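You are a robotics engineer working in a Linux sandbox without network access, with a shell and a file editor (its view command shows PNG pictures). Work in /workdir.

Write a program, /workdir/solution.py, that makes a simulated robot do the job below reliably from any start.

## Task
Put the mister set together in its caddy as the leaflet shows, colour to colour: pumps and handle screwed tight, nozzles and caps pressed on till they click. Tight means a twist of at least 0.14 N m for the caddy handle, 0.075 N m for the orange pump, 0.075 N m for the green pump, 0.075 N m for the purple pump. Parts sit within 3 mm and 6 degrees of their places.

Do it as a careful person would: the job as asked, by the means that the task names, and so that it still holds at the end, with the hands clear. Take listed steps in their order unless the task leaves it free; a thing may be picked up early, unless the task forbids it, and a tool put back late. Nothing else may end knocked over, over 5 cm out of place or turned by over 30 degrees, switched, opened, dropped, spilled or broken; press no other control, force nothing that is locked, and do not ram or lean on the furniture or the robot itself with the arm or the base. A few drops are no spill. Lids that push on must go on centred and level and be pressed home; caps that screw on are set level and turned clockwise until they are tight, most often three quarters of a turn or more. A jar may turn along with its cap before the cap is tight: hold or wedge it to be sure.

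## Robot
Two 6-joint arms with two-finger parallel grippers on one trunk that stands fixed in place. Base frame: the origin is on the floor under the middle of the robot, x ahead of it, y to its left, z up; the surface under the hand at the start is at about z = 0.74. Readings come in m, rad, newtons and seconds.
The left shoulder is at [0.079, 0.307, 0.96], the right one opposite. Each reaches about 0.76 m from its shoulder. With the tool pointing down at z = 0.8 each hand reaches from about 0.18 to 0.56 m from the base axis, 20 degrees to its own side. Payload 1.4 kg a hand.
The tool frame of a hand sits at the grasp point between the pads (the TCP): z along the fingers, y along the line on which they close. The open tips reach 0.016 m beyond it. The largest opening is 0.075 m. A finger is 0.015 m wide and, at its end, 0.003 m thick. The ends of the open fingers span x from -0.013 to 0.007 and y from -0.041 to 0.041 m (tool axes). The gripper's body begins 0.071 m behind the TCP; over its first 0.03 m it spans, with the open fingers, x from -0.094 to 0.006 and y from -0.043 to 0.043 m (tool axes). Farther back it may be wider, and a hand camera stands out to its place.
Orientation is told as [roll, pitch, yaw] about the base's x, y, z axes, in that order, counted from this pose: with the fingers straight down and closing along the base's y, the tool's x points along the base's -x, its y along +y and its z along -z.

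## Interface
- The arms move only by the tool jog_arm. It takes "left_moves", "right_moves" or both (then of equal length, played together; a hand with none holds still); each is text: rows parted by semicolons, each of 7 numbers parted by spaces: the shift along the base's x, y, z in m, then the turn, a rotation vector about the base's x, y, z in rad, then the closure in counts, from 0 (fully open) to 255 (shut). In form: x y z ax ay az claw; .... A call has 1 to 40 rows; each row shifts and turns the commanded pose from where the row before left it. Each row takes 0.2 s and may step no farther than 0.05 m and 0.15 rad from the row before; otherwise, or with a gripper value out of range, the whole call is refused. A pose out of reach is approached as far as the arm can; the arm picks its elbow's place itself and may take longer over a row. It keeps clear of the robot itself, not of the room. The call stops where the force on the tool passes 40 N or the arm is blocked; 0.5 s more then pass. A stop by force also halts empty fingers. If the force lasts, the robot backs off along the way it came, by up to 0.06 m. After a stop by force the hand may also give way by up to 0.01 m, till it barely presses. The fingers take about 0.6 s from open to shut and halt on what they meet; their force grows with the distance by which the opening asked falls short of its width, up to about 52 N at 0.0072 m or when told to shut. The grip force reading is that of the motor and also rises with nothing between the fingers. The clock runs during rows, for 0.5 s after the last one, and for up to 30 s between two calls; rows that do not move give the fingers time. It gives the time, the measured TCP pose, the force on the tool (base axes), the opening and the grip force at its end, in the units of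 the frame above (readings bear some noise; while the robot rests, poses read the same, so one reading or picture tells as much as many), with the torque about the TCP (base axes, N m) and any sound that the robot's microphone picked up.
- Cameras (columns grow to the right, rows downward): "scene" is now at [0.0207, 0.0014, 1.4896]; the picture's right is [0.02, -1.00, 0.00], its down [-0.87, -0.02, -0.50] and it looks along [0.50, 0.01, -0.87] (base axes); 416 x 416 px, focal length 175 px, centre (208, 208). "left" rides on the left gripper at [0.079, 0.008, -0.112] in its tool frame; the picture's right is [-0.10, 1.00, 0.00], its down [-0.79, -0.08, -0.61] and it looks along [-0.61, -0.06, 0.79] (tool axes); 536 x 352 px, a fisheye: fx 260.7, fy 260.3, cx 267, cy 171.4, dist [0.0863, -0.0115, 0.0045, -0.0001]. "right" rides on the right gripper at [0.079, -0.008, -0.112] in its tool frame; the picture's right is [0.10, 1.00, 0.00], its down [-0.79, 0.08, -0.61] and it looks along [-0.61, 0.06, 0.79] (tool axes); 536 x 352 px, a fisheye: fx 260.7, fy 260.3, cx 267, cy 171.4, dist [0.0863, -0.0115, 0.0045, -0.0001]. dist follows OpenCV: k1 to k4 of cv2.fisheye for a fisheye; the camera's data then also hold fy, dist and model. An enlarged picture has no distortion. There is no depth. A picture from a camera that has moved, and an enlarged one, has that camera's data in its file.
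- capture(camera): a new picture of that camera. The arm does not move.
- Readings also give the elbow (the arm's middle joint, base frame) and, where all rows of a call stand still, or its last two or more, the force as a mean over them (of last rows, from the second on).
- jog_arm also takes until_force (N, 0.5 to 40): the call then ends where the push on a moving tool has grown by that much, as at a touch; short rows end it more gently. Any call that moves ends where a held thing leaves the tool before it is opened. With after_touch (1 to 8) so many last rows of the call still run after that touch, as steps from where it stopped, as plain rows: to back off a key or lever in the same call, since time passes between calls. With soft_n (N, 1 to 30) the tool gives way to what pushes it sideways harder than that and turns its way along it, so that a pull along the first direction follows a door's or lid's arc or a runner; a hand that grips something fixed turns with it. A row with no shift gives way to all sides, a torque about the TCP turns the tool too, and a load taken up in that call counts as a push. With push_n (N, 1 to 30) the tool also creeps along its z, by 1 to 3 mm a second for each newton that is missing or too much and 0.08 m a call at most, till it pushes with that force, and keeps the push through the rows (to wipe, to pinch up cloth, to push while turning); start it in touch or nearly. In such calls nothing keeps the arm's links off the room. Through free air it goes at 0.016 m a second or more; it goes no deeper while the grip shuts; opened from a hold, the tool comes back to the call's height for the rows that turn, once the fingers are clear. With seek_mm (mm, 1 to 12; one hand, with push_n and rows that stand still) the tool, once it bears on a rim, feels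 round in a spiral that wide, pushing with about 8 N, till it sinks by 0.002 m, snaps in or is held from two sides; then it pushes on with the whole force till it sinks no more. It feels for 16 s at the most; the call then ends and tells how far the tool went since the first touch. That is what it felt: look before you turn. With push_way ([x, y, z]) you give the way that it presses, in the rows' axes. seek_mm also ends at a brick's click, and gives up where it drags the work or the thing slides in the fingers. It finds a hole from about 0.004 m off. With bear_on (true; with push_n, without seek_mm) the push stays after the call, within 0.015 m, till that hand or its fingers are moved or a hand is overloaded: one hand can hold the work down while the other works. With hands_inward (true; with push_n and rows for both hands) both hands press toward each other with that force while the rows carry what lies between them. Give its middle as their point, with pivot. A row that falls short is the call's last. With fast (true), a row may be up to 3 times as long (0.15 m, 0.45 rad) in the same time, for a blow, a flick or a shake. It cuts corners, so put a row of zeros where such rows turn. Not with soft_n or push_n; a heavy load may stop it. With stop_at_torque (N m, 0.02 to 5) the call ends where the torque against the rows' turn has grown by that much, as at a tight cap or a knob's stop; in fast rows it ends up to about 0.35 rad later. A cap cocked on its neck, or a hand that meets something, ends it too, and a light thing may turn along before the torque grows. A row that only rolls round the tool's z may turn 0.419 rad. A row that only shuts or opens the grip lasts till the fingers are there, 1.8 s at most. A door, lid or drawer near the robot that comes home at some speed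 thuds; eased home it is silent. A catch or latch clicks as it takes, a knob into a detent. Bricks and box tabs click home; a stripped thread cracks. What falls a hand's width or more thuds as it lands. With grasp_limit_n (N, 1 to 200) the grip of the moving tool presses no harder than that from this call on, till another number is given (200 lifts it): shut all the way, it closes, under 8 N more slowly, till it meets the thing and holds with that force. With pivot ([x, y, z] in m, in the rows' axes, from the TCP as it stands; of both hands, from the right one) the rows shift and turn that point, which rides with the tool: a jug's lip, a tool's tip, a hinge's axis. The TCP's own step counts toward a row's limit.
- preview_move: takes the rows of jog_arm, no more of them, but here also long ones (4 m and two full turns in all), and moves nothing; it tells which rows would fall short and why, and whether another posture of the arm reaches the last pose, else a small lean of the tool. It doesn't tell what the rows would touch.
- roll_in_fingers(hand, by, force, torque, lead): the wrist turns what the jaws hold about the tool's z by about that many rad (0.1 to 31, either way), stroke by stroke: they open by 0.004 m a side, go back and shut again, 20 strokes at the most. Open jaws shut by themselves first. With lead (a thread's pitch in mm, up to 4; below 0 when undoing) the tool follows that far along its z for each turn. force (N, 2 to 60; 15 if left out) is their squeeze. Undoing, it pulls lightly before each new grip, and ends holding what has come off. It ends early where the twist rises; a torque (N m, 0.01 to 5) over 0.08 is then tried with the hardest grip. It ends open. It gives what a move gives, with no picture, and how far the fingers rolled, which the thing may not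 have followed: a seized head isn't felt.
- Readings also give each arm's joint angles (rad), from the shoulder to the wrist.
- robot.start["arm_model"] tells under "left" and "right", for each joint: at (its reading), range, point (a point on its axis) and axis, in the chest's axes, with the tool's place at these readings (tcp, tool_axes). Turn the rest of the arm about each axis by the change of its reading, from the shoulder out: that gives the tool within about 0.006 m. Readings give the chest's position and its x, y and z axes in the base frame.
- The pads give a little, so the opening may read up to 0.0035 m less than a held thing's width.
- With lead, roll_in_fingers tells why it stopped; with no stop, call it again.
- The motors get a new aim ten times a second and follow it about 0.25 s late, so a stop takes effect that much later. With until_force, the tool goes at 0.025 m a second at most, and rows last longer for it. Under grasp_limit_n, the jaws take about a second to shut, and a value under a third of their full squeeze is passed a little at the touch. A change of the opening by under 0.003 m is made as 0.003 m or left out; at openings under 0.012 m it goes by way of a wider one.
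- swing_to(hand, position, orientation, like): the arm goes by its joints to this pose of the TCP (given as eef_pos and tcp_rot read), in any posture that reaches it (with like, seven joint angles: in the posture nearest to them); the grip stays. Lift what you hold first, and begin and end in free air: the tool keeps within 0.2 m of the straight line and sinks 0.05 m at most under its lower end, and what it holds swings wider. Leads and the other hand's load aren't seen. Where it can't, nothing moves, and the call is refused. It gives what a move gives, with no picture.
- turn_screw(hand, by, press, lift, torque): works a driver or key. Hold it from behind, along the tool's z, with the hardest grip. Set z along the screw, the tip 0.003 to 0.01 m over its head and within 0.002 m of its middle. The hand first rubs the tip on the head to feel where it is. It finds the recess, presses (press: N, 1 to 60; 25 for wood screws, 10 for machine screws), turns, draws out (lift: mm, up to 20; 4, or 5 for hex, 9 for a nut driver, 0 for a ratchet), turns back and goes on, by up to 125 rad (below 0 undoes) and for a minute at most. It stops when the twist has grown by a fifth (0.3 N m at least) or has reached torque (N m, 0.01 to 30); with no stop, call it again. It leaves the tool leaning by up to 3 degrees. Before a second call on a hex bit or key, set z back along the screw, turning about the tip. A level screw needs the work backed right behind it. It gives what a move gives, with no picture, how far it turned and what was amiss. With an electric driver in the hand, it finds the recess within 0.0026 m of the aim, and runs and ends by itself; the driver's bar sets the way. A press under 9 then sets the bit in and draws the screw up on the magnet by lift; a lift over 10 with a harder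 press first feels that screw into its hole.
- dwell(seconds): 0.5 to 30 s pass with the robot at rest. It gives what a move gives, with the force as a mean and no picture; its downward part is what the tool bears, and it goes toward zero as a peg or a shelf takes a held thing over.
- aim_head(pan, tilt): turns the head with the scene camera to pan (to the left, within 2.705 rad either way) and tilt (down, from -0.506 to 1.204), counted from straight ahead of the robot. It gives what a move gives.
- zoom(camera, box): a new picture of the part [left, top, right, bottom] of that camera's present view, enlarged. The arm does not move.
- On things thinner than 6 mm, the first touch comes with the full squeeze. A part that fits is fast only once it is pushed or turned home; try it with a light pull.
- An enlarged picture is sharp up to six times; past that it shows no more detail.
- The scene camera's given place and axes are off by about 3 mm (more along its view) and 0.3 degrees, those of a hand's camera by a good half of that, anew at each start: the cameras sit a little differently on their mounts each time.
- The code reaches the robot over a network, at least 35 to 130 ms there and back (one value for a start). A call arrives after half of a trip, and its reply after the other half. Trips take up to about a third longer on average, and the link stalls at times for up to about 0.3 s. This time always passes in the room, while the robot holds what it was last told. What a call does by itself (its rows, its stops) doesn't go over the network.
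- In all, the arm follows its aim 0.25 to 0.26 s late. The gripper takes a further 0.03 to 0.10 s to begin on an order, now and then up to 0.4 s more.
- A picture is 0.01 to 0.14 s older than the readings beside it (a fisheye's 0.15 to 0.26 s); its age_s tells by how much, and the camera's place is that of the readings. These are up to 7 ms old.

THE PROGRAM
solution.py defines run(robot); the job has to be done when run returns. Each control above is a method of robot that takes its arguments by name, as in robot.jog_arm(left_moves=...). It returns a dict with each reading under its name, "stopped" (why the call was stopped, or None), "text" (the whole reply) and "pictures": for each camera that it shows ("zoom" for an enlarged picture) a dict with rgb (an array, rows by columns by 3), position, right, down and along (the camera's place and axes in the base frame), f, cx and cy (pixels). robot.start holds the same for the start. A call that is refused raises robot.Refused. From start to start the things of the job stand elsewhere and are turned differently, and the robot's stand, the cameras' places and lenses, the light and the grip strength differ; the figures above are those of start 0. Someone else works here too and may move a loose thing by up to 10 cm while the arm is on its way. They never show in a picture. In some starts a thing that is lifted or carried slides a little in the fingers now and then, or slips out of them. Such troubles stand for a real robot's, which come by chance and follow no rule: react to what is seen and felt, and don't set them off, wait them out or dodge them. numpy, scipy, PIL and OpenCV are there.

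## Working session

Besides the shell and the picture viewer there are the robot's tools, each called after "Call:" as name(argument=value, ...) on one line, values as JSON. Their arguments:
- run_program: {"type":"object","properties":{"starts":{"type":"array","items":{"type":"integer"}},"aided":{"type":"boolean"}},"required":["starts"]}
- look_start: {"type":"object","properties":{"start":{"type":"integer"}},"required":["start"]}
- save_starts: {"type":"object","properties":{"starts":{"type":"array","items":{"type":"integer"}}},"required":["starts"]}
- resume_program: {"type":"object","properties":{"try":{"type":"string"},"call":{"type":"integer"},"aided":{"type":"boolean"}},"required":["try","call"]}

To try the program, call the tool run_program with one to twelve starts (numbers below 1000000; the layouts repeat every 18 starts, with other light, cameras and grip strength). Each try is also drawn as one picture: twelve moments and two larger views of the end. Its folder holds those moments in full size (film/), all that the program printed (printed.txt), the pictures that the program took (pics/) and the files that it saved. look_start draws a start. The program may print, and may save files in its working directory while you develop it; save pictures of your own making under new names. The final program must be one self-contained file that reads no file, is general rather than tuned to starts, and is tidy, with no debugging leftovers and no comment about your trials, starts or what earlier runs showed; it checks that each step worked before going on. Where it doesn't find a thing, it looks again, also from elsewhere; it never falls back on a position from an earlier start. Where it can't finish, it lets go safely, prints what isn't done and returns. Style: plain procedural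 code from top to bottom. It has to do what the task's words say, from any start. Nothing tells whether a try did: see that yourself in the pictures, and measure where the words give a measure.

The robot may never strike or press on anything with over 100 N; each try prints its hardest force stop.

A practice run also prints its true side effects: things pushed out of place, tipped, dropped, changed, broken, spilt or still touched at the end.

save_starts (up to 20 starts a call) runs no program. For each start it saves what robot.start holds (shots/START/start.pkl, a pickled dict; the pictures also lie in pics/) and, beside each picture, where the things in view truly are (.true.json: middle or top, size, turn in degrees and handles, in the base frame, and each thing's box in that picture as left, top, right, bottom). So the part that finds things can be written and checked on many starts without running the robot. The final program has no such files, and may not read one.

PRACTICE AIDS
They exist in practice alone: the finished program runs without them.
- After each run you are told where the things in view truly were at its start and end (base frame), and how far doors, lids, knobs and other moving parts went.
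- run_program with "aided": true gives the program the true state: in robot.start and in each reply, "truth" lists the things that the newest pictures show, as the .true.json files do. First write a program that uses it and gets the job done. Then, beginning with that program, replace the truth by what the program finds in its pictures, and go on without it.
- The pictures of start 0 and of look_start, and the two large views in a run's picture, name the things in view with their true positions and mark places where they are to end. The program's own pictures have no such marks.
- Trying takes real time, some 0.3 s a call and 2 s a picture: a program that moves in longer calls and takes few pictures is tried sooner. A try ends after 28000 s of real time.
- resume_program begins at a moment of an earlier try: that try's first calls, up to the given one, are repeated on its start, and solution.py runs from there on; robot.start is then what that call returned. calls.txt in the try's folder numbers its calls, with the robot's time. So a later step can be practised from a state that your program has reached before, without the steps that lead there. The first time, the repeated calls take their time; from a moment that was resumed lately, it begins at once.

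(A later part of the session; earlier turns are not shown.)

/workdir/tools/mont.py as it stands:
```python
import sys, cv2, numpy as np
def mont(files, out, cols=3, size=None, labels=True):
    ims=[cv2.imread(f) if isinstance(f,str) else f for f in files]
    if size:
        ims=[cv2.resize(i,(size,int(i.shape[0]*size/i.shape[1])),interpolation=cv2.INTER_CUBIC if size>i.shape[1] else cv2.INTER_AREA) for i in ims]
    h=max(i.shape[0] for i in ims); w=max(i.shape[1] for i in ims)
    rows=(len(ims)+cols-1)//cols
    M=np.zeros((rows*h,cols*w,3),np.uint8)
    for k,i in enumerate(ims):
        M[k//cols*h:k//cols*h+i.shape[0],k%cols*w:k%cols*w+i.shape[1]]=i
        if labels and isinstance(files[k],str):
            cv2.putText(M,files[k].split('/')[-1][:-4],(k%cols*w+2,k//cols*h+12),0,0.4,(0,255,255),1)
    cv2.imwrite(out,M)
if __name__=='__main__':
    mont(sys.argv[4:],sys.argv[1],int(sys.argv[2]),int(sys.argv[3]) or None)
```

```bash
cd /workdir && cat src/p9_assembly.py
```

```text
# ---------------------------------------------------------------- setting a part on its seat

# For each kind: the height of its place over its seat's foot; how far above that place it begins its way down, passes
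# over its seat, meets the seat's mouth and comes to rest by itself; and the step by which it feels for the mouth.
FITS = {kind: dict(zip(('place', 'rise', 'clear', 'mouth', 'rest', 'step'), np.array(heights) * MM)) for kind, heights in {
    'funnel': (9, 50, 17, 16.8, 0, 1.2), 'bottle': (9, 50, 17.6, 17.5, 0, 1.2), 'pump': (17.5, 95, 65.2, 10.2, 6, 3.0),
    'nozzle': (79.2, 40, 7.7, 7.55, 7.5, 0.9), 'cap': (71, 52, 22, 8.3, 8, 1.0), 'handle': (28.4, 42, 12.6, 12.3, 4, 1.6)}.items()}
# Steps ahead of the camera, the way in which a picture tells least, and across.
SEARCH = ((0, 0), (-1, 0), (1, 0), (0, 0), (-2, 0), (2, 0), (-0.5, -0.6), (0.5, 0.6), (-0.5, 0.6), (0.5, -0.6), (-3, 0), (3, 0))
PUSH_GRIPS = {'nozzle': 45, 'cap': 35}


def seat_of(name):
    kind, colour = PARTS[name]
    return {'pump': '%s bottle' % colour, 'nozzle': '%s pump' % colour, 'cap': '%s pump' % colour}.get(kind, 'caddy')


def place_of(name):
    kind, colour = PARTS[name]
    across = {'bottle': SOCKETS.get(colour), 'funnel': FUNNEL_HOLE}.get(kind, (0, 0))
    return things[seat_of(name)]['pose'] @ shift([*across, FITS[kind]['place']])


def stack_under(name):
    """The parts that are set in the socket where this one belongs, from the bottle up."""
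    below = itertools.takewhile(lambda other: other != name, PARTS)
    return [other for other in below if PARTS[other][1] == PARTS[name][1] and other in things and things[other]['state'] == 'set']


def moved_to(pose, place):
    """A round part's pose, brought to a place with as little turning as it needs."""
    pose = swing(pose[:3, 2], place[:3, 2]) @ pose
    return shift(place[:3, 3] - pose[:3, 3]) @ pose


def refit_caddy(view, reach):
    """Fit the caddy to a picture, starting from where it would stand level on the table. Tells how well it shows."""
    before = things['caddy']['pose']
    before = standing_at([*before[:2, 3], heading(before[:, 0])], world['table'])
    pose, share, _ = fit(view, [('caddy', np.eye(4))], before, before @ shift(UP * CADDY_TOP),
                         [reach, reach, 1 * MM, 0.002, 0.002, 5 * reach], reach, others_than('caddy'))
    if share > 0.6:
        set_caddy(pose)
    return share


def glance_at_caddy(hand):
    refit_caddy(look(hand, apply(things['caddy']['pose'], UP * CADDY_TOP), 0.11), 6 * MM)


def refit_seat(view, name, reach):
    """Fit what a part goes on to a picture: the caddy, or the stack in its socket. Tells how well it shows."""
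    if seat_of(name) == 'caddy':
        return refit_caddy(view, reach)
    stack = stack_under(name)
    pieces = [(things[part]['kind'], inverse(things[stack[0]]['pose']) @ things[part]['pose']) for part in stack]
    socket = place_of(stack[0])
    pose, share, _ = fit(view, pieces, socket, socket, [1.5 * MM, 1.5 * MM, 1 * MM, 0.008, 0.008, 0], reach, others_than(*stack))
    if share > 0.5:
        for part, (_, inner) in zip(stack, pieces):
            things[part]['pose'] = pose @ inner
    return share


def look_at_seat(hand, name):
    """A picture of a part together with its seat."""
    ends = np.array([middle_of(things[name]), place_of(name)[:3, 3] - UP * 15 * MM])
    return look(hand, ends.mean(0), length(ends[1] - ends[0]) / 2 + (70 if seat_of(name) == 'caddy' else 30) * MM)


def check_both(hand, name, reach):
    """Measure the held part and its seat in one picture."""
    view = look_at_seat(hand, name)
    check_load(hand, view)
    if refit_seat(view, name, reach) < 0.5 and in_picture(view, project(view, place_of(name)[:3, 3]), 40):
        raise Trouble('the seat of the %s is not where it was' % name)


def lip_of(name):
    """The point of a part, in its own frame, that meets the seat's mouth."""
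    return UP * (56 * MM if things[name]['kind'] == 'pump' else 0)


def enter(hand, name, spin):
    """Bring a held part down on its seat. Plunges that end in the air show by how much the aim must be trimmed."""
    arm, kind, lip = arms[hand], things[name]['kind'], lip_of(name)
    heights = FITS[kind]
    lead = lead_down(hand, shift(UP * heights['mouth']) @ spin @ inverse(arm['hold']))
    trim = np.zeros(3)

    def go_to(height, drop):
        goal = shift(offset) @ moved_to(spin, place_of(name)) @ shift(UP * height)
        plunge(hand, shift(trim) @ goal @ inverse(arm['hold']), max(drop, height_over_place(name) - height), lead)
        miss = apply(things[name]['pose'], lip) - apply(goal, lip)
        say('   plunge to %.1f' % (height * 1000), 'miss', miss * 1000, 'trim', trim * 1000)
        if max(length(miss), length(trim)) > 14 * MM:
            raise Trouble('the %s is held up on its way down' % name)
        return miss

    ahead, correction = level(heading(spin[:3, 3] - camera_now(hand)[:3, 3])), np.zeros(3)
    for attempt, (out, across) in enumerate(SEARCH[:1] * (kind in PUSH_GRIPS) + SEARCH):
        wanted = (out * ahead + across * np.cross(UP, ahead)) * heights['step']
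        offset = wanted + correction
        say('  attempt', name, attempt, 'correction %.1f %.1f' % (correction @ ahead * 1000, np.cross(ahead, correction)[2] * 1000))
        if attempt == 0:
            trim = trim - go_to(heights['clear'] + 13 * MM, 18 * MM)
        trim = trim - go_to(heights['clear'] + 6 * MM, 18 * MM) * (0.8 if attempt == 0 else 0.3)
        check_both(hand, name, 4 * MM)
        if kind == 'pump' and any(go_to(heights['clear'] - depth, 18 * MM)[2] > 4 * MM for depth in (8 * MM, 24 * MM)):
            continue
        for count in range(5):
            miss = go_to(heights['mouth'] + 4.5 * MM, 18 * MM)
            trim = trim - 0.5 * miss
            if length(miss[:2]) < (0.45 + 0.1 * count) * MM and abs(miss[2]) < 2 * MM:
                break
        if kind in PUSH_GRIPS:
            miss = go_to(heights['mouth'] - 1.5 * MM, 24 * MM)
            squeeze(hand, PUSH_GRIPS[kind])
            sink(hand, 0, arm['hold'][:3, 3], 2)
            arm['touch'] = tool_now(hand)
            aside = press_on(hand, name)
            if aside is None:
                return
            correction = np.clip(correction - 0.7 * (aside - wanted - miss * [1, 1, 0]), -6 * MM, 6 * MM)
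        else:
            go_to(heights['mouth'] - (3 if kind == 'pump' else 6.5) * MM, 27 * MM)
            arm['swing'] = LOOSE_SWING
            if kind == 'handle':
                check_both(hand, name, 4 * MM)
            if kind == 'pump' or over_seat(name, 6 * MM) < heights['mouth'] - 3.5 * MM:
                sink(hand, max(height_over_place(name) - heights['rest'], 0), apply(arm['hold'], lip), 3)
                return
        arm['swing'] = LOOSE_SWING
    raise Trouble('the %s does not go in' % name)


def height_over_place(name):
    return apply(inverse(place_of(name)), things[name]['pose'][:3, 3])[2]


def inspect(hand, name, heights):
    """Look at a part that has been left on its seat at one of some heights. Gives its height over its place."""
    thing = things[name]
    thing['pose'] = place_of(name) @ shift(UP * heights[0])
    view = look_at_seat(hand, name)
    refit_seat(view, name, 4 * MM)
    starts = [place_of(name) @ shift(UP * height) for height in heights]
    others = others_than(name, *stack_under(name)[1:])
    pose, share, _ = max((fit(view, [(thing['kind'], np.eye(4))], start, start, [0.5 * MM, 0.5 * MM, 2 * MM, 0.02, 0.02, 0],
                              3 * MM, others) for start in starts), key=lambda result: result[1])
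    off = apply(inverse(place_of(name)), pose[:3, 3])
    say('  inspect', name, 'off', off * 1000, 'tilt %.1f' % np.degrees(angle_between(pose[:3, 2], UP)), 'share %.2f' % share)
    if share < 0.5:
        forget(name)
        raise Trouble('the %s is not on its seat' % name)
    thing['pose'] = pose
    return off[2]


def seen_on_seat(hand, name):
    """Where a held part is from its place, by a picture alone, which holds also while a load bends the arm.

    The picture gives a sight line. Gives its point nearest to the seat's axis, where the part is if it is centred,
    and how far the part is aside if it rests on its seat's mouth.
    """
    view = look_at_seat(hand, name)
    check_load(hand, view)
    seat, place = stack_under(name), place_of(name)
    pieces = [(things[part]['kind'], inverse(place) @ things[part]['pose']) for part in seat]
    pose, share, _ = fit(view, pieces, place, place, [5 * MM] * 3 + [0.03] * 3, 11 * MM, others_than(*seat), 0)
    if share < 0.5:
        raise Trouble('the seat of the %s does not show' % name)
    eye, foot = apply(place @ inverse(pose), [view['eye'], things[name]['pose'][:3, 3]]) - place[:3, 3]
    ray = unit(foot - eye)
    over = foot - ray * (foot[:2] @ ray[:2]) / (ray[:2] @ ray[:2])
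    beyond = np.clip((FITS[things[name]['kind']]['mouth'] - over[2]) * ray[2] / (ray[2] ** 2 + 0.03), -4 * MM, 4 * MM)
    say('   seen height %.1f beyond %.1f across %.1f dep %.0f' % (over[2] * 1000, beyond * 1000, np.cross(unit(ray * [1, 1, 0]), over)[2] * 1000, -np.degrees(np.arcsin(ray[2]))))
    return over, (over + beyond * ray) * [1, 1, 0]


def press_home(hand, name, touch):
    """Press a held part down harder and harder till it snaps. Tells whether it has been pressed in full.

    Given the height at which the part touched, stop early unless it gives way from there along the seat's axis.
    """
    arm = arms[hand]
    aim, load, caught = arm['aim'], bearing(hand, arm['q'], arm['hold'][:3, 3], 1.0), True
    for force in range(3, 28, 3):
        try:
            send(hand, np.linspace(arm['aim'], aim + force * load, 4)[1:])
        except Stopped:
            break
        say('   press', force, world['reading'][hand + '_ft_force'], 'height %.1f' % (height_over_place(name) * 1000))
        if force == 9 and touch is not None and not arm['snapped']:
            over = seen_on_seat(hand, name)[0]
            caught = over[2] < touch - 0.7 * MM and length(over[:2]) < (0.7 if things[name]['kind'] == 'nozzle' else 2) * MM
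        if arm['snapped'] or not caught:
            break
    send(hand, np.linspace(arm['aim'], aim, force // 4 + 2)[1:])
    things[name]['presses'] = things[name].get('presses', 0) + caught
    return caught or arm['snapped']


def comes_free(hand, name):
    """Lift a held part a little and tell whether its seat stays behind; if that comes along, put both back."""
    arm = arms[hand]
    height = min(seen_on_seat(hand, name)[0][2], FITS[things[name]['kind']]['mouth'] + 2 * MM)
    glide(hand, shift(UP * 12 * MM) @ arm['touch'], 0.3, learn=False)
    if seen_on_seat(hand, name)[0][2] > height + 3 * MM:
        arm['touch'] = None
        return True
    glide(hand, arm['touch'], 0.3, learn=False)
    return False


def press_on(hand, name):
    """Press home a held part that touches its seat. If it is not centred, lift it off and give how far it was aside.

    A nozzle that is pressed hard off centre jams on the stem, so it has to be seen to give way first, or to hold on.
    """
    kind = things[name]['kind']
    for tugs in range(3):
        over, aside = seen_on_seat(hand, name)
        sure = tugs == 2 or kind == 'cap' and over[2] < FITS[kind]['mouth'] - 3 * MM
        if (tugs or kind == 'cap' or length(aside) < 2.5 * MM) and press_home(hand, name, None if sure else over[2]):
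            return None
        if comes_free(hand, name):
            break
    return aside


def count_as_set(name):
    things[name].update(state='set', pose=place_of(name))


def leave_on_seat(hand, name):
    """Let go of a part on its seat, and see how it sits."""
    thing = things[name]
    kind, heights = thing['kind'], FITS[thing['kind']]
    highest = {'pump': 14 * MM, 'handle': 7.5 * MM}.get(kind, 4.5 * MM)
    if kind in PUSH_GRIPS and not arms[hand]['snapped']:
        highest = 1.8 * MM if thing.get('presses', 0) > 1 else -np.inf
    let_go(hand, 'started')
    back_off(hand)
    height = inspect(hand, name, [heights['rest'] * (kind in THREADS), heights['mouth']])
    thing.update({'out of sight': True, 'seen closely': True})
    if height > highest or angle_between(thing['pose'][:3, 2], UP) > 0.09:
        thing['state'] = 'started' if kind in (*PUSH_GRIPS, 'pump') else 'loose'
        raise Trouble('the %s has not gone home' % name)
    if kind not in THREADS:
        count_as_set(name)


def set_on_seat(hand, name, spin):
    """Bring a held part to its seat and leave it there, pushed home unless it is to be screwed."""
    hover = shift(UP * FITS[things[name]['kind']]['rise']) @ spin @ inverse(arms[hand]['hold'])
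    travel(hand, motor_angles(hand, hover)[0], pace=0.7)
    rest(hand)
    if seat_of(name) != 'caddy':
        glance_at_caddy(hand)
    check_both(hand, name, 8 * MM)
    enter(hand, name, spin)
    leave_on_seat(hand, name)


def press_again(name):
    """Take hold of a part that has not gone home and press it home, or else lift it off."""
    hand = grasp(name)
    squeeze(hand, PUSH_GRIPS[things[name]['kind']])
    if press_on(hand, name) is None:
        leave_on_seat(hand, name)
    else:
        lift(hand, 30 * MM)


# ---------------------------------------------------------------- screwing

# For each kind: the thread's pitch.
THREADS = {'pump': 3 * MM, 'handle': 1 * MM}
STROKE_STEP = np.radians(6)


def plan_strokes(name):
    """The hand, and its poses about the foot of a part, for the longest easy stroke clockwise."""
    kind, foot = things[name]['kind'], shift(place_of(name)[:3, 3] + UP * FITS[things[name]['kind']]['rest'] / 2)
    best = (-np.inf, None, None)
    for hand, lean in itertools.product(HANDS, np.radians(np.arange(-20, 61, 10))):
        yaws = azimuth_from(hand, foot[:3, 3]) + np.arange(np.pi, -np.pi, -STROKE_STEP)
        tools = np.array([turn(UP * yaw) for yaw in yaws]) @ inverse(hold_for(kind, lean))
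        cost = strain_of(hand, foot @ tools, GRIPS[kind][1] + 12 * MM, around(name), 12 * MM)
        q = motor_angles(hand, foot @ tools)[0]
        cost[1:][np.abs(np.diff(q, axis=0)).max(1) > 0.4] = np.inf
        for count in range(4, 19):
            windows = np.lib.stride_tricks.sliding_window_view(cost, count + 1)
            scores = 5 * np.log(count) - (windows.max(1) + windows.mean(1)) / 2
            if scores.max() > best[0]:
                best = (scores.max(), hand, tools[np.argmax(scores):][:count + 1])
                note = (np.degrees(lean), count * 6, windows[np.argmax(scores)].max())
    if best[1] is None:
        raise Cramped('neither hand has room to turn the %s' % name, foot[:3, 3])
    say(' strokes', name, best[1], 'lean %.0f sweep %d cost %.1f' % note)
    return best[1:]


def twist_of(reading, hand, axis):
    """The clockwise twist (N m) that the hand gives about the upright line through a point."""
    lever = np.array(reading[hand + '_eef_pos']) - axis
    return (np.array(reading[hand + '_moment']) + np.cross(lever, reading[hand + '_ft_force']))[2]


def stroke_once(hand, name, tools, grip, push, **stop):
    """Grip a part, turn it while bearing down, let go and turn back. Gives the angle turned and the twist at its end."""
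    arm, kind = arms[hand], things[name]['kind']
    tools = shift(things[name]['pose'][:3, 3]) @ tools
    axis = things[name]['pose'][:3, 3] + UP * GRIPS[kind][0]
    point = apply(inverse(tools[0]), axis)
    path = motor_angles(hand, tools)[0]
    follow(hand, [path[0]], 0.3, learn=False)
    if not squeeze(hand, grip, GRIPS[kind][1]):
        raise Trouble('the fingers have missed the %s' % name)
    pressed = np.array([q + bearing(hand, q, point, push) for q in path])
    pressed += np.clip(np.gradient(pressed, axis=0) / 0.003, -1, 1) * arm['band'] - arm['bias']
    send(hand, np.linspace(arm['aim'], pressed[0], push // 5 + 2)[1:])
    before = tool_now(hand)
    try:
        reading = send(hand, pressed[1:], **stop)
    except Stopped as stopped:
        reading = stopped.args[1]
        if not stop or 'orque' not in str(reading['stopped']):
            raise
    turned = -rotation_vector(tool_now(hand) @ inverse(before))[2]
    twist = twist_of(reading, hand, axis)
    say('   stroke grip %d push %d: turned %.0f twist %.3f' % (grip, push, np.degrees(turned), twist), reading['stopped'],
        'at', (apply(tool_now(hand), point) - axis) * 1000, 'F', reading[hand + '_ft_force'])
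    end = np.argmin(length(path - arm['q']))
    send(hand, np.linspace(arm['aim'], arm['q'] - arm['bias'], push // 5 + 2)[1:])
    open_to(hand, GRIPS[kind][1] + 12 * MM)
    follow(hand, path[end::-1], 0.8, learn=False)
    return turned, twist, bool(reading['stopped'])


def screw_pump(hand, name, tools):
    """Run a pump down on its bottle, then tighten it while bearing down so hard that the bottle holds in its socket."""
    height, turned, tightened, sunk = inspect(hand, name, [height_over_place(name)]), 0.0, 0.0, 0.0
    while tightened < np.radians(240) or sunk > 0.7 * MM:
        if turned > np.radians(2200):
            raise Trouble('the %s does not run down its thread' % name)
        down = height < 2.5 * MM
        push = 24 if down else min(6 + 6 * int(turned / np.radians(400)), 24)
        angle = 0.0
        while angle < np.radians(130):
            angle += max(stroke_once(hand, name, tools, 45 if push > 10 else 25, push)[0], STROKE_STEP)
        turned += angle
        tightened += angle * (down and turned > np.radians(750))
        sunk = height - inspect(hand, name, [max(height - angle / (2 * np.pi) * THREADS['pump'], 0), height])
        height -= sunk
    if height > 2.8 * MM:
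        raise Trouble('the %s is not down on its bottle' % name)


def screw_handle(hand, name, tools):
    """Turn the handle till two strokes in a row end early against a firm twist."""
    thing = things[name]
    turned, checked, firm, limit = thing.get('turned', 0.0), -np.inf, 0, 0.17
    while firm < 2:
        if turned > np.radians(3000) or limit > 0.45:
            raise Trouble('the handle does not come tight')
        height = max(FITS['handle']['rest'] - turned / (2 * np.pi) * THREADS['handle'], 0)
        if turned > checked + np.radians(240):
            checked = turned
            inspect(hand, name, [height])
        thing['pose'] = place_of(name) @ shift(UP * height)
        angle, twist, stopped = stroke_once(hand, name, tools, 26 if turned < np.radians(1900) else 40, 8,
                                            stop_at_torque=limit + 0.05 * firm)
        turned = thing['turned'] = turned + max(angle, STROKE_STEP)
        firm = firm + 1 if stopped and turned > np.radians(1000) else 0
        limit += 0.04 * (stopped and not firm)
    if inspect(hand, name, [0.0]) > 2.5 * MM:
        raise Trouble('the handle is not down on the caddy')


def screw(name):
    hand, tools = plan_strokes(name)
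    kind = things[name]['kind']
    start = shift(things[name]['pose'][:3, 3]) @ tools[0]
    take_turn(hand)
    open_to(hand, GRIPS[kind][1] + 16 * MM)
    travel(hand, motor_angles(hand, shift(unit(UP - start[:3, 2]) * 40 * MM) @ start)[0])
    rest(hand)
    glance_at_caddy(hand)
    inspect(hand, name, [height_over_place(name)])
    glide(hand, shift(things[name]['pose'][:3, 3]) @ tools[0], 0.3)
    (screw_pump if kind == 'pump' else screw_handle)(hand, name, tools)
    count_as_set(name)
    back_off(hand)
    glance_at_caddy(hand)


# ---------------------------------------------------------------- the job

def is_set(name):
    return name in things and things[name]['state'] == 'set'


def cost_of_taking(name):
    return min([option['cost'] for option in grasps_of(name, False) or grasps_of(name, True)], default=HOPELESS)


def fenced_in(name):
    """Whether a part would be much harder to take than now, once its turn has come and the caddy has filled."""
    now, cost = dict(things), cost_of_taking(name)
    for other, (kind, colour) in PARTS.items():
        if other != name and STEPS.index(kind) <= STEPS.index(PARTS[name][0]):
            things[other] = dict(new_thing(kind, place_of(other), colour), state='set')
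    later = cost_of_taking(name)
    things.clear()
    things.update(now)
    say('  fence', name, 'now %.0f later %.0f' % (cost, later))
    return later > max(AWKWARD, cost + REGRASP_COST)


def clear_the_way():
    """Move aside those parts near the caddy that it would fence in."""
    for name, (kind, _) in PARTS.items():
        if (kind in STEPS[2:] and name in things and things[name]['state'] == 'loose' and not things[name].get('moved')
                and distance_to(things['caddy'], middle_of(things[name])) < 0.12 and fenced_in(name)):
            move_aside(name)


def make_room(name, point):
    """Move aside the loose part that is nearest to a point where a hand finds no room for another part."""
    near = [(float(distance_to(thing, point)), other) for other, thing in things.items()
            if other in PARTS and other != name and thing['state'] == 'loose' and not thing.get('moved')]
    if near and min(near)[0] < 0.2:
        move_aside(min(near)[1])


def put_in(name):
    """Take a part from wherever it is to its place, putting it down on the way where one grasp will not do."""
    if holder() and arms[holder()]['load'] != name:
        move_aside(arms[holder()]['load'])
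    if name not in things:
        survey([name], 6)
    if name not in things:
        world['fallen'].add(name)
        raise Trouble('the %s is not to be seen' % name)
    if things[name]['state'] == 'loose':
        things[name]['aside'] = False
    if things[name]['state'] == 'started' and things[name]['kind'] in PUSH_GRIPS:
        press_again(name)
    for _ in range(4):
        if things[name]['state'] in ('loose', 'held'):
            hand = holder() or pick(name)
            pose, on_seat = plan_put(hand, name)
            (set_on_seat if on_seat else put_down)(hand, name, pose)
    if things[name]['state'] == 'started':
        screw(name)
    if not is_set(name):
        raise Trouble('the %s does not get to its place' % name)


def over_seat(name, leeway):
    """How high a part is over its place, if it is within some leeway of the line up from there."""
    foot = apply(inverse(place_of(name)), things[name]['pose'][:3, 3]) if seat_of(name) in things else np.ones(3)
    return foot[2] if length(foot[:2]) < leeway and foot[2] > -20 * MM else np.inf


def free_hand(hand):
    """Bring a hand out of where it got into trouble. It keeps what it holds, unless that may be caught on its seat."""
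    arm, name = arms[hand], arms[hand]['load']
    if name and not still_held(hand):
        let_go(hand, 'loose')
        forget(name)
    elif name and arm['touch'] is not None:
        glide(hand, arm['touch'], 0.3, learn=False)
        let_go(hand, 'started')
        things[name]['pose'] = place_of(name) @ shift(UP * FITS[things[name]['kind']]['mouth'] / 2)
    elif name:
        lift(hand, max(40 * MM, FITS[things[name]['kind']]['rise'] - over_seat(name, 30 * MM)))
        if not refit_load(hand, look_at(hand, name, 10 * MM)):
            things[name]['aside'] = True
    if not arm['load'] and tool_now(hand)[2, 3] < world['table'] + 0.2:
        open_to(hand, min(arm['width'] + 8 * MM, FULL_OPENING))
        back_off(hand)


def recover():
    """After a trouble: shun the poses that led to it, get the hands clear and look at the table again."""
    for hand in HANDS:
        arms[hand]['barred'].append(arms[hand]['goal'])
        free_hand(hand)
    survey([], 0)


def attempt(step, *arguments):
    """Run a step. Gives the trouble that it ran into, if any."""
    try:
        step(*arguments)
    except (Trouble, world['robot'].Refused) as trouble:
        print('Trouble:', trouble.args[0])
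        say('TROUBLE', trouble.args[0], _tb.format_exc().count(', in ') and [line.split(', in ')[-1] for line in _tb.format_exc().split('\n') if ', in ' in line])
        return trouble
    return None


def went_well(step, *arguments):
    """Run a step, and recover if it runs into trouble."""
    world['trouble'] = attempt(step, *arguments)
    for _ in range(3 if world['trouble'] else 0):
        if not attempt(recover):
            break
    return not world['trouble']


def assemble():
    """Put in the parts step by step, those for the far sockets first, turning to another when one gives trouble."""
    tries, step = dict.fromkeys(PARTS, 0), STEPS[0]
    for _ in range(3):
        if went_well(clear_the_way):
            break
    while not all(map(is_set, PARTS)):
        kind = next(PARTS[name][0] for name in PARTS if not is_set(name))
        if kind != step:
            step = kind
            went_well(survey, [], 0)
        held = holder() and arms[holder()]['load']
        name = min((name for name in PARTS if PARTS[name][0] == kind and not is_set(name)),
                   key=lambda name: (name != held, tries[name], -length(place_of(name)[:2, 3])))
        if tries[name] == 7:
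            return
        tries[name] += 1
        if not went_well(put_in, name) and isinstance(world['trouble'], Cramped) and tries[name] > 1:
            went_well(make_room, name, world['trouble'].args[1])


def run(robot):
    start_up(robot)
    if any(not attempt(get_ready) for _ in range(4)):
        assemble()
    for _ in range(2):
        if holder():
            went_well(move_aside, arms[holder()]['load'])
    for hand in HANDS:
        if arms[hand]['load']:
            attempt(let_go, hand, 'loose')
        attempt(park, hand)
    undone = [name for name in PARTS if not is_set(name)]
    print('Not done: ' + ', '.join(undone) if undone else 'The mister set is together.')
```

```bash
cd /workdir && cat src/p2_motion.py
```

```text
# ---------------------------------------------------------------- readings and motion

STIFFNESS = np.array([80.0, 80.0, 80.0, 10.5, 10.0, 10.0])         # N m per rad of each joint's servo
FRICTION_BAND = np.array([3.5, 11.0, 9.5, 6.0, 5.0, 6.0]) / 1000   # rad by which a moving joint trails its command
PLAY = 0.003
FULL_OPENING = 0.075


def read_pose(reading, hand):
    pose = shift(reading[hand + '_eef_pos'])
    pose[:3, :3] = Rotation.from_euler('xyz', reading[hand + '_tcp_rot']).as_matrix()
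    return pose @ FINGERS_DOWN


def take_reading(reading):
    """Keep a reply: the motor angles, sharpened by the tool's pose, and the side on which each joint's play lies."""
    world['reading'] = reading
    for hand, arm in arms.items():
        q = np.array(reading[hand + '_joint angles'])[JOINTS]
        (pose, points, axes), seen = chain(arm, q), read_pose(reading, hand)
        weight = np.array([10.0, 10.0, 10.0, 2.0, 2.0, 2.0])
        gap = np.r_[seen[:3, 3] - pose[:3, 3], rotation_vector(seen @ inverse(pose))] * weight
        slope = jacobian(points, axes, pose[:3, 3]) * weight
        q = q + np.linalg.solve(slope @ slope.T + np.eye(6), slope @ gap)
        arm['slack'] = np.clip(arm['slack'] + (q - arm.get('q', q)) / PLAY, -1, 1)
        arm['q'] = q
        arm['width'] = reading[hand + '_gripper_width']
        if arm['load']:
            things[arm['load']]['pose'] = tool_now(hand) @ arm['hold']
            arm['lost'] |= 'left the tool' in reading['text']
            arm['snapped'] |= 'snap' in reading['text'] or 'click' in reading['text']
    return reading


def relax(hand):
    """Set the command to where the arm is, after a move that ended early."""
    arm = arms[hand]
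    arm['aim'] = np.clip(arm['q'], arm['range'][:, 0] + 0.02, arm['range'][:, 1] - 0.02)
    pose = arm['command'] = chain(arm, arm['aim'])[0]
    angles = Rotation.from_matrix((pose @ FINGERS_DOWN)[:3, :3]).as_euler('xyz')
    take_reading(world['robot'].swing_to(hand=hand, position=pose[:3, 3].tolist(), orientation=angles.tolist(),
                                         like=np.insert(arm['aim'], 2, 0.0).tolist()))


def send(hand, aims, **options):
    """Command a list of motor angles, a row for each, splitting steps that would be too long."""
    arm = arms[hand]
    points = [arm['aim']]
    for aim in np.clip(aims, arm['range'][:, 0] + 0.012, arm['range'][:, 1] - 0.012):
        ends = chain(arm, np.array([points[-1], aim]))[0]
        size = max(length(ends[1, :3, 3] - ends[0, :3, 3]) / 0.044, length(rotation_vector(ends[1] @ inverse(ends[0]))) / 0.135,
                   np.abs(aim - points[-1]).max() / 0.2)
        points.extend(np.linspace(points[-1], aim, int(size) + 2)[1:])
    rows = []
    for pose in chain(arm, np.array(points[1:]))[0]:
        # The robot rounds its rows, so each row makes up for what the last one left over.
        move = np.round(pose[:3, 3] - arm['command'][:3, 3], 4)
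        spin = np.round(rotation_vector(pose @ inverse(arm['command'])), 4)
        arm['command'] = shift(move) @ about(arm['command'][:3, 3], turn(spin)) @ arm['command']
        rows.append('%.4f %.4f %.4f %.4f %.4f %.4f %d' % (*move, *spin, arm['claw']))
    for first in range(0, len(rows), 40):
        reading = take_reading(world['robot'].jog_arm(**{hand + '_moves': ';'.join(rows[first:first + 40])}, **options))
        if reading['stopped'] or hand + ' hand out of reach' in reading['text']:
            relax(hand)
            raise Stopped('the %s arm stopped: %s' % (hand, reading['stopped'] or 'out of reach'), reading)
    arm['aim'] = np.array(points[-1])
    return reading


def follow(hand, path, pace=1.0, learn=True, extra=0.0):
    """Move smoothly through motor angles, leading each joint by its friction. Pace 1 is about 0.17 m a second."""
    arm = arms[hand]
    corners = np.vstack([arm['q'], path])
    fine = np.vstack([np.linspace(a, b, 8, endpoint=False) for a, b in zip(corners, corners[1:])] + [corners[-1]])
    poses = chain(arm, fine)[0]
    cost = np.maximum(length(np.diff(poses[:, :3, 3], axis=0)) / 0.036,
                      length(rotation_vector(poses[1:] @ inverse(poses[:-1]))) / 0.115) / pace
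    run_length = np.r_[0, np.cumsum(cost + 1e-9)]
    count = int(np.ceil(run_length[-1]))
    speeds = np.ones(1) if count < 2 else np.r_[0.5, np.ones(count - 1), 0.5, 0.2]
    marks = np.cumsum(speeds) / speeds.sum() * run_length[-1]
    points = np.array([np.interp(marks, run_length, fine[:, j]) for j in range(6)]).T
    way = np.clip(np.diff(np.vstack([arm['q'], points]), axis=0) / (0.001 * speeds[:, None]), -1, 1)
    before = arm['q']
    reading = send(hand, points + arm['band'] * way - arm['bias'] + extra)
    if learn:
        miss = np.clip(arm['q'] - points[-1], -0.02, 0.02) * (np.abs(arm['q'] - before) > 0.01) * (np.abs(way[-1]) == 1)
        arm['bias'] = arm['bias'] + 0.25 * miss
        arm['band'] = np.clip(arm['band'] - 0.1 * miss * way[-1], 0.4 * FRICTION_BAND, 2.5 * FRICTION_BAND)
    return reading


def line(hand, start, goal):
    """Motor angles along the straight line between two poses."""
    count = int(max(length(goal[:3, 3] - start[:3, 3]) / 0.012, length(rotation_vector(goal @ inverse(start))) / 0.08)) + 1
    return motor_angles(hand, np.array([between(start, goal, (k + 1) / count) for k in range(count)]))


def glide(hand, goal, pace=0.5, **options):
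    """Move the tool along a straight line to a pose."""
    path, room = line(hand, tool_now(hand), goal)
    if room[-1] < -0.035:
        raise Trouble('a pose is out of reach of the %s arm' % hand)
    return follow(hand, path, pace, **options)


def rest(hand, rows=1, **options):
    return send(hand, [arms[hand]['aim']] * rows, **options)


def open_to(hand, width):
    arms[hand]['claw'] = int(np.clip(round(255 * (1 - width / FULL_OPENING)), 0, 255))
    rest(hand, 2)


def shut_on(hand, span):
    """Whether the fingers stand as far apart as they would on something of this width."""
    return abs(arms[hand]['width'] + 1.5 * MM - span) < 4.5 * MM


def squeeze(hand, force, span=None):
    """Shut the fingers with a limited force. Tells whether they stop at the width that is expected."""
    arms[hand]['claw'] = 255
    rest(hand, 4, grasp_limit_n=force)
    if span and not shut_on(hand, span):
        say('   width %.1f' % (arms[hand]['width'] * 1000))
        rest(hand, 4)
        say('   width %.1f' % (arms[hand]['width'] * 1000))
    return not span or shut_on(hand, span)


def descent(hand, goal, drop):
    """Motor angles straight down to a pose, 3 mm apart."""
    heights = np.linspace(drop, 0, int(round(drop / (3 * MM))) + 1)
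    return motor_angles(hand, np.array([shift(UP * height) @ goal for height in heights]))[0]


def lead_down(hand, goal):
    """By how much the command must lead the joints against their friction on the way down to a pose."""
    path = descent(hand, goal, 12 * MM)
    return FRICTION_BAND * np.clip((path[-1] - path[0]) / 0.004, -1, 1) * [0, 1, 1, 1, 0, 0]


def plunge(hand, goal, drop, lead):
    """Rise above a pose and come straight down to it without a halt, so that no joint sticks."""
    path = descent(hand, goal, drop)
    return send(hand, [path[0] - lead, path[0] - lead, path[0] + lead / 2, *(path[1:] + lead)])


def bearing(hand, q, point, force):
    """By how much the command must lead the motor angles q for a point of the tool to bear down with a force."""
    torque = jacobian(*chain(arms[hand], q)[1:], apply(tool_at(hand, q), point))[:, :3] @ (-UP * force)
    return torque * (1 / STIFFNESS + arms[hand]['errors'][6:12])


def sink(hand, depth, point, force):
    """Go on straight down from where the command stands, then bear down with a force at a point of the tool."""
    arm = arms[hand]
    start = tool_now(hand)
    depths = np.linspace(0, depth, int(abs(depth) / (2.5 * MM)) + 2)
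    path = motor_angles(hand, np.array([shift(-UP * d) @ start for d in depths]))[0]
    aims = arm['aim'] + path[1:] - path[0]
    load = bearing(hand, path[-1], point, force)
    return send(hand, [*aims, *np.linspace(aims[-1], aims[-1] + load, int(force / 3) + 2)[1:]])
```

```bash
cd /workdir && cat runs/046_start112/printed.txt | cut -c1-300 | head -40; cat src/devhook.py
```

```text
Trouble: test drop
Trouble: no clear way for the left arm
Trouble: test drop
Trouble: test drop
Trouble: the right arm stopped: stopped in row 1 (right hand): the force on the tool passed its limit at 119 N (the readings are from after the stop); the commanded pose is now the measured one
Trouble: test drop
Trouble: neither hand can get the purple nozzle to its place
Trouble: neither hand can get the purple nozzle to its place
Trouble: neither hand can get the purple nozzle to its place
Trouble: neither hand can get the purple nozzle to its place
Trouble: neither hand can get the purple nozzle to its place
Trouble: neither hand can get the purple nozzle to its place
Not done: purple nozzle, orange cap, green cap, purple cap, handle

# ================= dev hooks (never in the final file)
import pickle as _pickle, time as _time, os as _os, traceback as _tb
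np.set_printoptions(linewidth=200, suppress=True, precision=2)
_DEV = dict(calls=0, views=0, fits=0, log=open('dev.txt', 'w', buffering=1), reuse=None)
def say(*a):
    print('[%d %.0fs]' % (_DEV['calls'], world.get('reading', {}).get('t', 0)), *a, file=_DEV['log'])
class _Counting:
    def __init__(s, robot): s.r = robot; s.start = robot.start; s.Refused = robot.Refused
    def __getattr__(s, name):
        def call(**k):
            _DEV['calls'] += 1
            r = getattr(s.r, name)(**k)
            extra = [l for l in r.get('text', '').split('\n') if l and not l.startswith(('left_', 'right_', 'chest', 'head', 't:', 'taken', 'truth', 'stops so far')) and 'joints allow' not in l and 'times; it has' not in l]
            if extra: say('  ROBOT', name, extra)
            if 'truth' in r: _DEV.setdefault('truth', {}).update({t['name']: t for t in r['truth']})
            return r
        return call
_look0, _fit0, _overview0, _find_part0, _find_block0 = look, fit, overview, find_part, find_block
def _keep(view):
    _DEV['views'] += 1; view['n'] = _DEV['views']
    _os.makedirs('v', exist_ok=True)
    _pickle.dump(dict(view={k: v for k, v in view.items() if k not in ('shades', 'smooth', 'blurred', 'tints', 'draw')}, arms=arms, things=things, table=world['table'], truth=_DEV.get('truth', {}),
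                      world={k: v for k, v in world.items() if k not in ('robot', 'lens', 'reading', 'sightings', 'ways', 'trouble')}), open('v/%03d.pkl' % view['n'], 'wb'))
    cv2.imwrite('v/%03d.jpg' % view['n'], view['rgb'][..., ::-1])
    return view
def look(camera, point, radius): return _keep(_look0(camera, point, radius))
def overview(): return _keep(_overview0())
def _draw(view, pieces, pose, share, others):
    im = view.setdefault('draw', np.clip(view['rgb'][..., ::-1] * 1.15, 0, 255).astype(np.uint8))
    P, T = visible_lines(view, pieces, pose, others)
    if len(P):
        for u in project(view, apply(pose, P)): cv2.circle(im, (int(round(u[0])), int(round(u[1]))), 1, (0, 255, 255) if share > .6 else (0, 0, 255), -1)
    cv2.imwrite('v/%03d.jpg' % view['n'], im)
    return len(P)
def fit(view, pieces, pose, frame, spread, reach, others=(), *more):
    out = _fit0(view, pieces, pose, frame, spread, reach, others, *more)
    if not _DEV.get('quiet'):
        n = _draw(view, pieces, out[0], out[1], others)
        d = six_of(inverse(frame) @ out[0] @ inverse(pose) @ frame)
        say('  fit v%d' % view['n'], view['camera'][0], '+'.join(p[0] for p in pieces), '%.2f n%d' % (out[1], n), (d[:3] * 1000).round(1), np.degrees(d[3:]).round(1))
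    return out
def find_part(view, name, poses):
    _DEV['quiet'] = True; out = _find_part0(view, name, poses); _DEV['quiet'] = False
    if out[0] > .55: _draw(view, [(PARTS[name][0], np.eye(4))], out[1], out[0], others_than(name))
    if out[0] > .3: say('   try v%d' % view['n'], name, '%.2f' % out[0])
    return out
def find_block(view, kind, spots, yaws):
    _DEV['quiet'] = True; out = _find_block0(view, kind, spots, yaws); _DEV['quiet'] = False
    return out
def checkpoint(name):
    _pickle.dump(dict(world={k: v for k, v in world.items() if k not in ('robot', 'trouble')}, arms=arms, things=things, calls=_DEV['calls'], views=_DEV['views'], truth=_DEV.get('truth', {})), open('cp_%s.pkl' % name, 'wb'))
    say('CHECKPOINT', name, 'call', _DEV['calls'])
def restore(robot, path):
    d = _pickle.load(open('/workdir/runs/' + path, 'rb'))
    for store, key in ((world, 'world'), (arms, 'arms'), (things, 'things')): store.clear(); store.update(d[key])
    world['robot'] = robot; _DEV['calls'] = d['calls']; _DEV['views'] = d['views']; _DEV['truth'] = d['truth']
def run(robot):
    t0 = _time.process_time()
    try:
        experiment(_Counting(robot))
    except Exception:
        say(_tb.format_exc()); print(_tb.format_exc()[-600:])
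    say('END cpu %.0f' % (_time.process_time() - t0))
    checkpoint('end')
```

```bash
cd /workdir && sed -n 885,935p runs/046_start112/dev.txt | grep -v "fit v116" | cut -c1-250; grep -n "strokes purple pump" runs/046_start112/dev.txt; ls runs/046_start112/film; grep -h "ROBOT" runs/04[3-6]*/dev.txt | sed 's/^\[[0-9]* [0-9]*s\] *//' | cut -c1-140 | sort | uniq -c | sort -rn | head -30
```

```text
[810 1415s] CHECKPOINT purple_pump_810 call 810
[810 1415s]  strokes purple pump right lean 50 sweep 108 cost 2.8
[814 1427s]   fit v117 r caddy 1.00 n139 [-0.2 -0.7  0.1] [-0. -0.  0.]
[815 1427s]   fit v118 r bottle 0.97 n71 [-1.3  0.7 -0.4] [-0.1  0.   0. ]
[815 1427s]   fit v118 r pump 0.93 n102 [-0.   0.   0.5] [-0.7 -1.2  0. ]
[815 1427s]   inspect purple pump off [-0.01  0.02  0.25] tilt 1.5 share 0.93
[817 1430s]   fit v119 r bottle 0.97 n70 [-0.9  0.7 -0.6] [-0.1 -0.1  0. ]
[817 1430s]   fit v119 r pump 0.85 n89 [-0.1 -0.  -1.2] [ 0.4  0.6 -0. ]
[817 1430s]   inspect purple pump off [-0.13 -0.01 -0.98] tilt 0.6 share 0.85
[821 1439s]    stroke grip 45 push 24: turned 105 twist 0.219 None at [ -7.82   1.71 -12.28] F [-2.1, -2.1, 25.3]
[828 1456s]    stroke grip 45 push 24: turned 106 twist 0.267 None at [ -7.13   1.31 -12.42] F [-2.5, -3.2, 25.8]
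[832 1464s]   fit v120 r bottle 0.99 n69 [-1.   0.  -0.6] [-0.1  0.1  0. ]
[832 1464s]   fit v120 r pump 0.83 n87 [-0.1 -0.  -0.9] [ 0.1  0.1 -0. ]
[832 1464s]   fit v120 r pump 0.83 n87 [-0.1 -0.   0.1] [ 0.1  0.  -0. ]
[832 1464s]   inspect purple pump off [-0.09 -0.02 -0.91] tilt 0.1 share 0.83
[836 1473s]    stroke grip 45 push 24: turned 105 twist 0.324 None at [ -9.52   2.02 -13.95] F [-3.2, -3.3, 24.6]
[843 1490s]    stroke grip 45 push 24: turned 106 twist 0.298 None at [ -7.75   1.62 -11.81] F [-2.1, -3.3, 24.4]
[847 1499s]   fit v121 r bottle 0.99 n71 [-0.9  0.3 -0.7] [-0.1 -0.   0. ]
[847 1499s]   fit v121 r pump 0.84 n89 [-0.1  0.1 -1. ] [0.4 0.4 0. ]
[847 1499s]   fit v121 r pump 0.84 n89 [-0.   0.1 -0.1] [0.4 0.4 0. ]
[847 1499s]   inspect purple pump off [-0.05  0.06 -1.05] tilt 0.4 share 0.84
[851 1508s]    stroke grip 45 push 24: turned 105 twist 0.292 None at [ -7.29   1.05 -13.1 ] F [-4.0, -3.5, 24.3]
[858 1525s]    stroke grip 45 push 24: turned 105 twist 0.226 None at [ -7.03   0.65 -11.9 ] F [-1.3, -1.8, 24.7]
[862 1533s]   fit v122 r bottle 1.00 n72 [-1.6 -0.  -0.7] [-0.1  0.   0. ]
[862 1533s]   fit v122 r pump 0.87 n87 [-0.2 -0.1 -0.9] [ 0.2  0.4 -0. ]
[862 1533s]   fit v122 r pump 0.87 n87 [-0.2 -0.1  0.2] [ 0.2  0.5 -0. ]
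[862 1533s]   inspect purple pump off [-0.19 -0.12 -0.88] tilt 0.5 share 0.87
[866 1542s]    stroke grip 45 push 24: turned 105 twist 0.356 None at [ -6.88   2.09 -12.59] F [-3.5, -3.2, 24.7]
[873 1559s]    stroke grip 45 push 24: turned 105 twist 0.229 None at [ -8.52   2.27 -12.77] F [-1.5, -2.2, 24.9]
[877 1568s]   fit v123 r bottle 0.99 n70 [-1.2  0.3 -1. ] [-0.  0.  0.]
[877 1568s]   fit v123 r pump 0.80 n89 [-0.  -0.  -0.3] [-0.8 -1.3  0. ]
[877 1568s]   fit v123 r pump 0.79 n89 [-0.  -0.   0.6] [-0.8 -1.4  0. ]
[877 1568s]   inspect purple pump off [-0.01 -0.03 -0.35] tilt 1.5 share 0.80
[881 1577s]    stroke grip 45 push 24: turned 105 twist 0.241 None at [ -8.64   2.04 -12.04] F [-2.2, -3.2, 23.9]
[888 1594s]    stroke grip 45 push 24: turned 105 twist 0.296 None at [ -8.36   1.39 -12.97] F [-2.9, -2.7, 25.4]
[892 1602s]   fit v124 r bottle 0.94 n72 [-1.2 -0.3 -0.7] [-0.   0.1  0. ]
[892 1602s]   fit v124 r pump 0.88 n89 [-0.   0.1 -1.1] [0.4 0.3 0. ]
[892 1602s]   fit v124 r pump 0.88 n89 [-0.   0.1 -0.8] [0.5 0.4 0. ]
[892 1602s]   inspect purple pump off [-0.01  0.11 -1.11] tilt 0.5 share 0.88
[896 1612s]    stroke grip 45 push 24: turned 106 twist 0.291 None at [ -8.79   1.43 -13.06] F [-3.4, -2.7, 24.0]
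[903 1629s]    stroke grip 45 push 24: turned 106 twist 0.253 None at [ -7.86   1.74 -11.42] F [-3.7, -2.1, 24.8]
[907 1637s]   fit v125 r bottle 0.97 n72 [-1.1  0.1 -0.8] [-0.1  0.   0. ]
[907 1637s]   fit v125 r pump 0.84 n88 [-0.  0. -1.] [ 0.3  0.3 -0. ]
[907 1637s]   fit v125 r pump 0.84 n88 [-0.1  0.   0.1] [ 0.3  0.3 -0. ]
[907 1637s]   inspect purple pump off [-0.04  0.04 -1.04] tilt 0.3 share 0.84
[910 1640s]   fit v126 r caddy 1.00 n141 [-0.2 -0.5  0.1] [-0.  -0.  -0.1]
[910 1640s] DONE purple pump (array([ 51., -20.,  50.]), 0, [0.527, -0.06, 0.76], -68.0) cpu 140
[926 1647s]   fit v127 s caddy 1.00 n120 [-0.8  0.1 -0. ] [-0. -0. -0.]
[926 1647s]   block caddy 1.00
[926 1647s]   fit v127 s rack 0.83 n138 [-0.  0.  0.] [ 0.  0. -0.]
839:[712 1248s]  strokes purple pump right lean 40 sweep 96 cost 3.0
887:[810 1415s]  strokes purple pump right lean 50 sweep 108 cost 2.8
00_0s.png
01_73s.png
02_117s.png
03_191s.png
04_298s.png
05_458s.png
06_634s.png
07_872s.png
08_1072s.png
09_1319s.png
10_1544s.png
11_1846s.png
     96 ROBOT jog_arm ['heard: snap']
     11 ROBOT jog_arm ['heard: thud']
      3 ROBOT jog_arm ['stopped in row 7 (left hand): the torque grew by the amount asked; the commanded pose is now the measured one']
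      3 ROBOT jog_arm ['stopped in row 4 (left hand): the torque grew by the amount asked; the commanded pose is now the measured one']
      3 ROBOT jog_arm ['stopped in row 3 (right hand): the torque grew by the amount asked; the commanded pose is now the measured one']
      3 ROBOT jog_arm ['stopped in row 3 (left hand): the torque grew by the amount asked; the commanded pose is now the measured one']
      2 ROBOT jog_arm ['stopped in row 8 (left hand): the torque grew by the amount asked; the commanded pose is now the measured one']
      2 ROBOT jog_arm ['stopped in row 6 (right hand): the torque grew by the amount asked; the commanded pose is now the measured one']
      2 ROBOT jog_arm ['stopped in row 6 (left hand): the torque grew by the amount asked; the commanded pose is now the measured one']
      2 ROBOT jog_arm ['stopped in row 5 (right hand): the torque grew by the amount asked; the commanded pose is now the measured one']
      2 ROBOT jog_arm ['heard: thud, thud']
      2 ROBOT jog_arm ['heard: snap', 'stopped in row 3 (right hand): the arm was blocked; the commanded pose is now the measured one']
      1 ROBOT jog_arm ['the left forearm leant on something, up to 9 N']
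      1 ROBOT jog_arm ['the left forearm leant on something, up to 8 N']
      1 ROBOT jog_arm ['the left forearm leant on something, up to 6 N']
      1 ROBOT jog_arm ['the left forearm leant on something, up to 12 N']
      1 ROBOT jog_arm ['the left forearm leant on something, up to 11 N']
      1 ROBOT jog_arm ['the left forearm leant on something, up to 10 N']
      1 ROBOT jog_arm ['stopped in row 8 (right hand): the torque grew by the amount asked; the commanded pose is now the measured one']
      1 ROBOT jog_arm ['stopped in row 7 (right hand): the torque grew by the amount asked; the commanded pose is now the measured one']
      1 ROBOT jog_arm ['stopped in row 6 (left hand): the held thing left the tool; the commanded pose is now the measured one']
      1 ROBOT jog_arm ['stopped in row 16 (right hand): the torque grew by the amount asked; the commanded pose is now the measured one']
      1 ROBOT jog_arm ['stopped in row 13 (left hand): the torque grew by the amount asked; the commanded pose is now the measured one']
      1 ROBOT jog_arm ['stopped in row 1 (right hand): the force on the tool passed its limit at 119 N (the readings are from after the stop); the c
      1 ROBOT jog_arm ['heard: thud', 'stopped in row 6 (left hand): the held thing left the tool; the commanded pose is now the measured one']
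      1 ROBOT jog_arm ['heard: thud', 'stopped in row 25 (left hand): the held thing left the tool; the commanded pose is now the measured one']
      1 ROBOT jog_arm ['heard: thud', 'stopped in row 22 (left hand): the held thing left the tool; the commanded pose is now the measured one']
```

```bash
cd /workdir && python3 tools/mont.py tmp/m.png 3 500 runs/046_start112/v/114.jpg runs/046_start112/v/115.jpg runs/046_start112/v/116.jpg runs/046_start112/v/117.jpg runs/046_start112/v/118.jpg runs/046_start112/v/119.jpg
```

```text
(no output)
```

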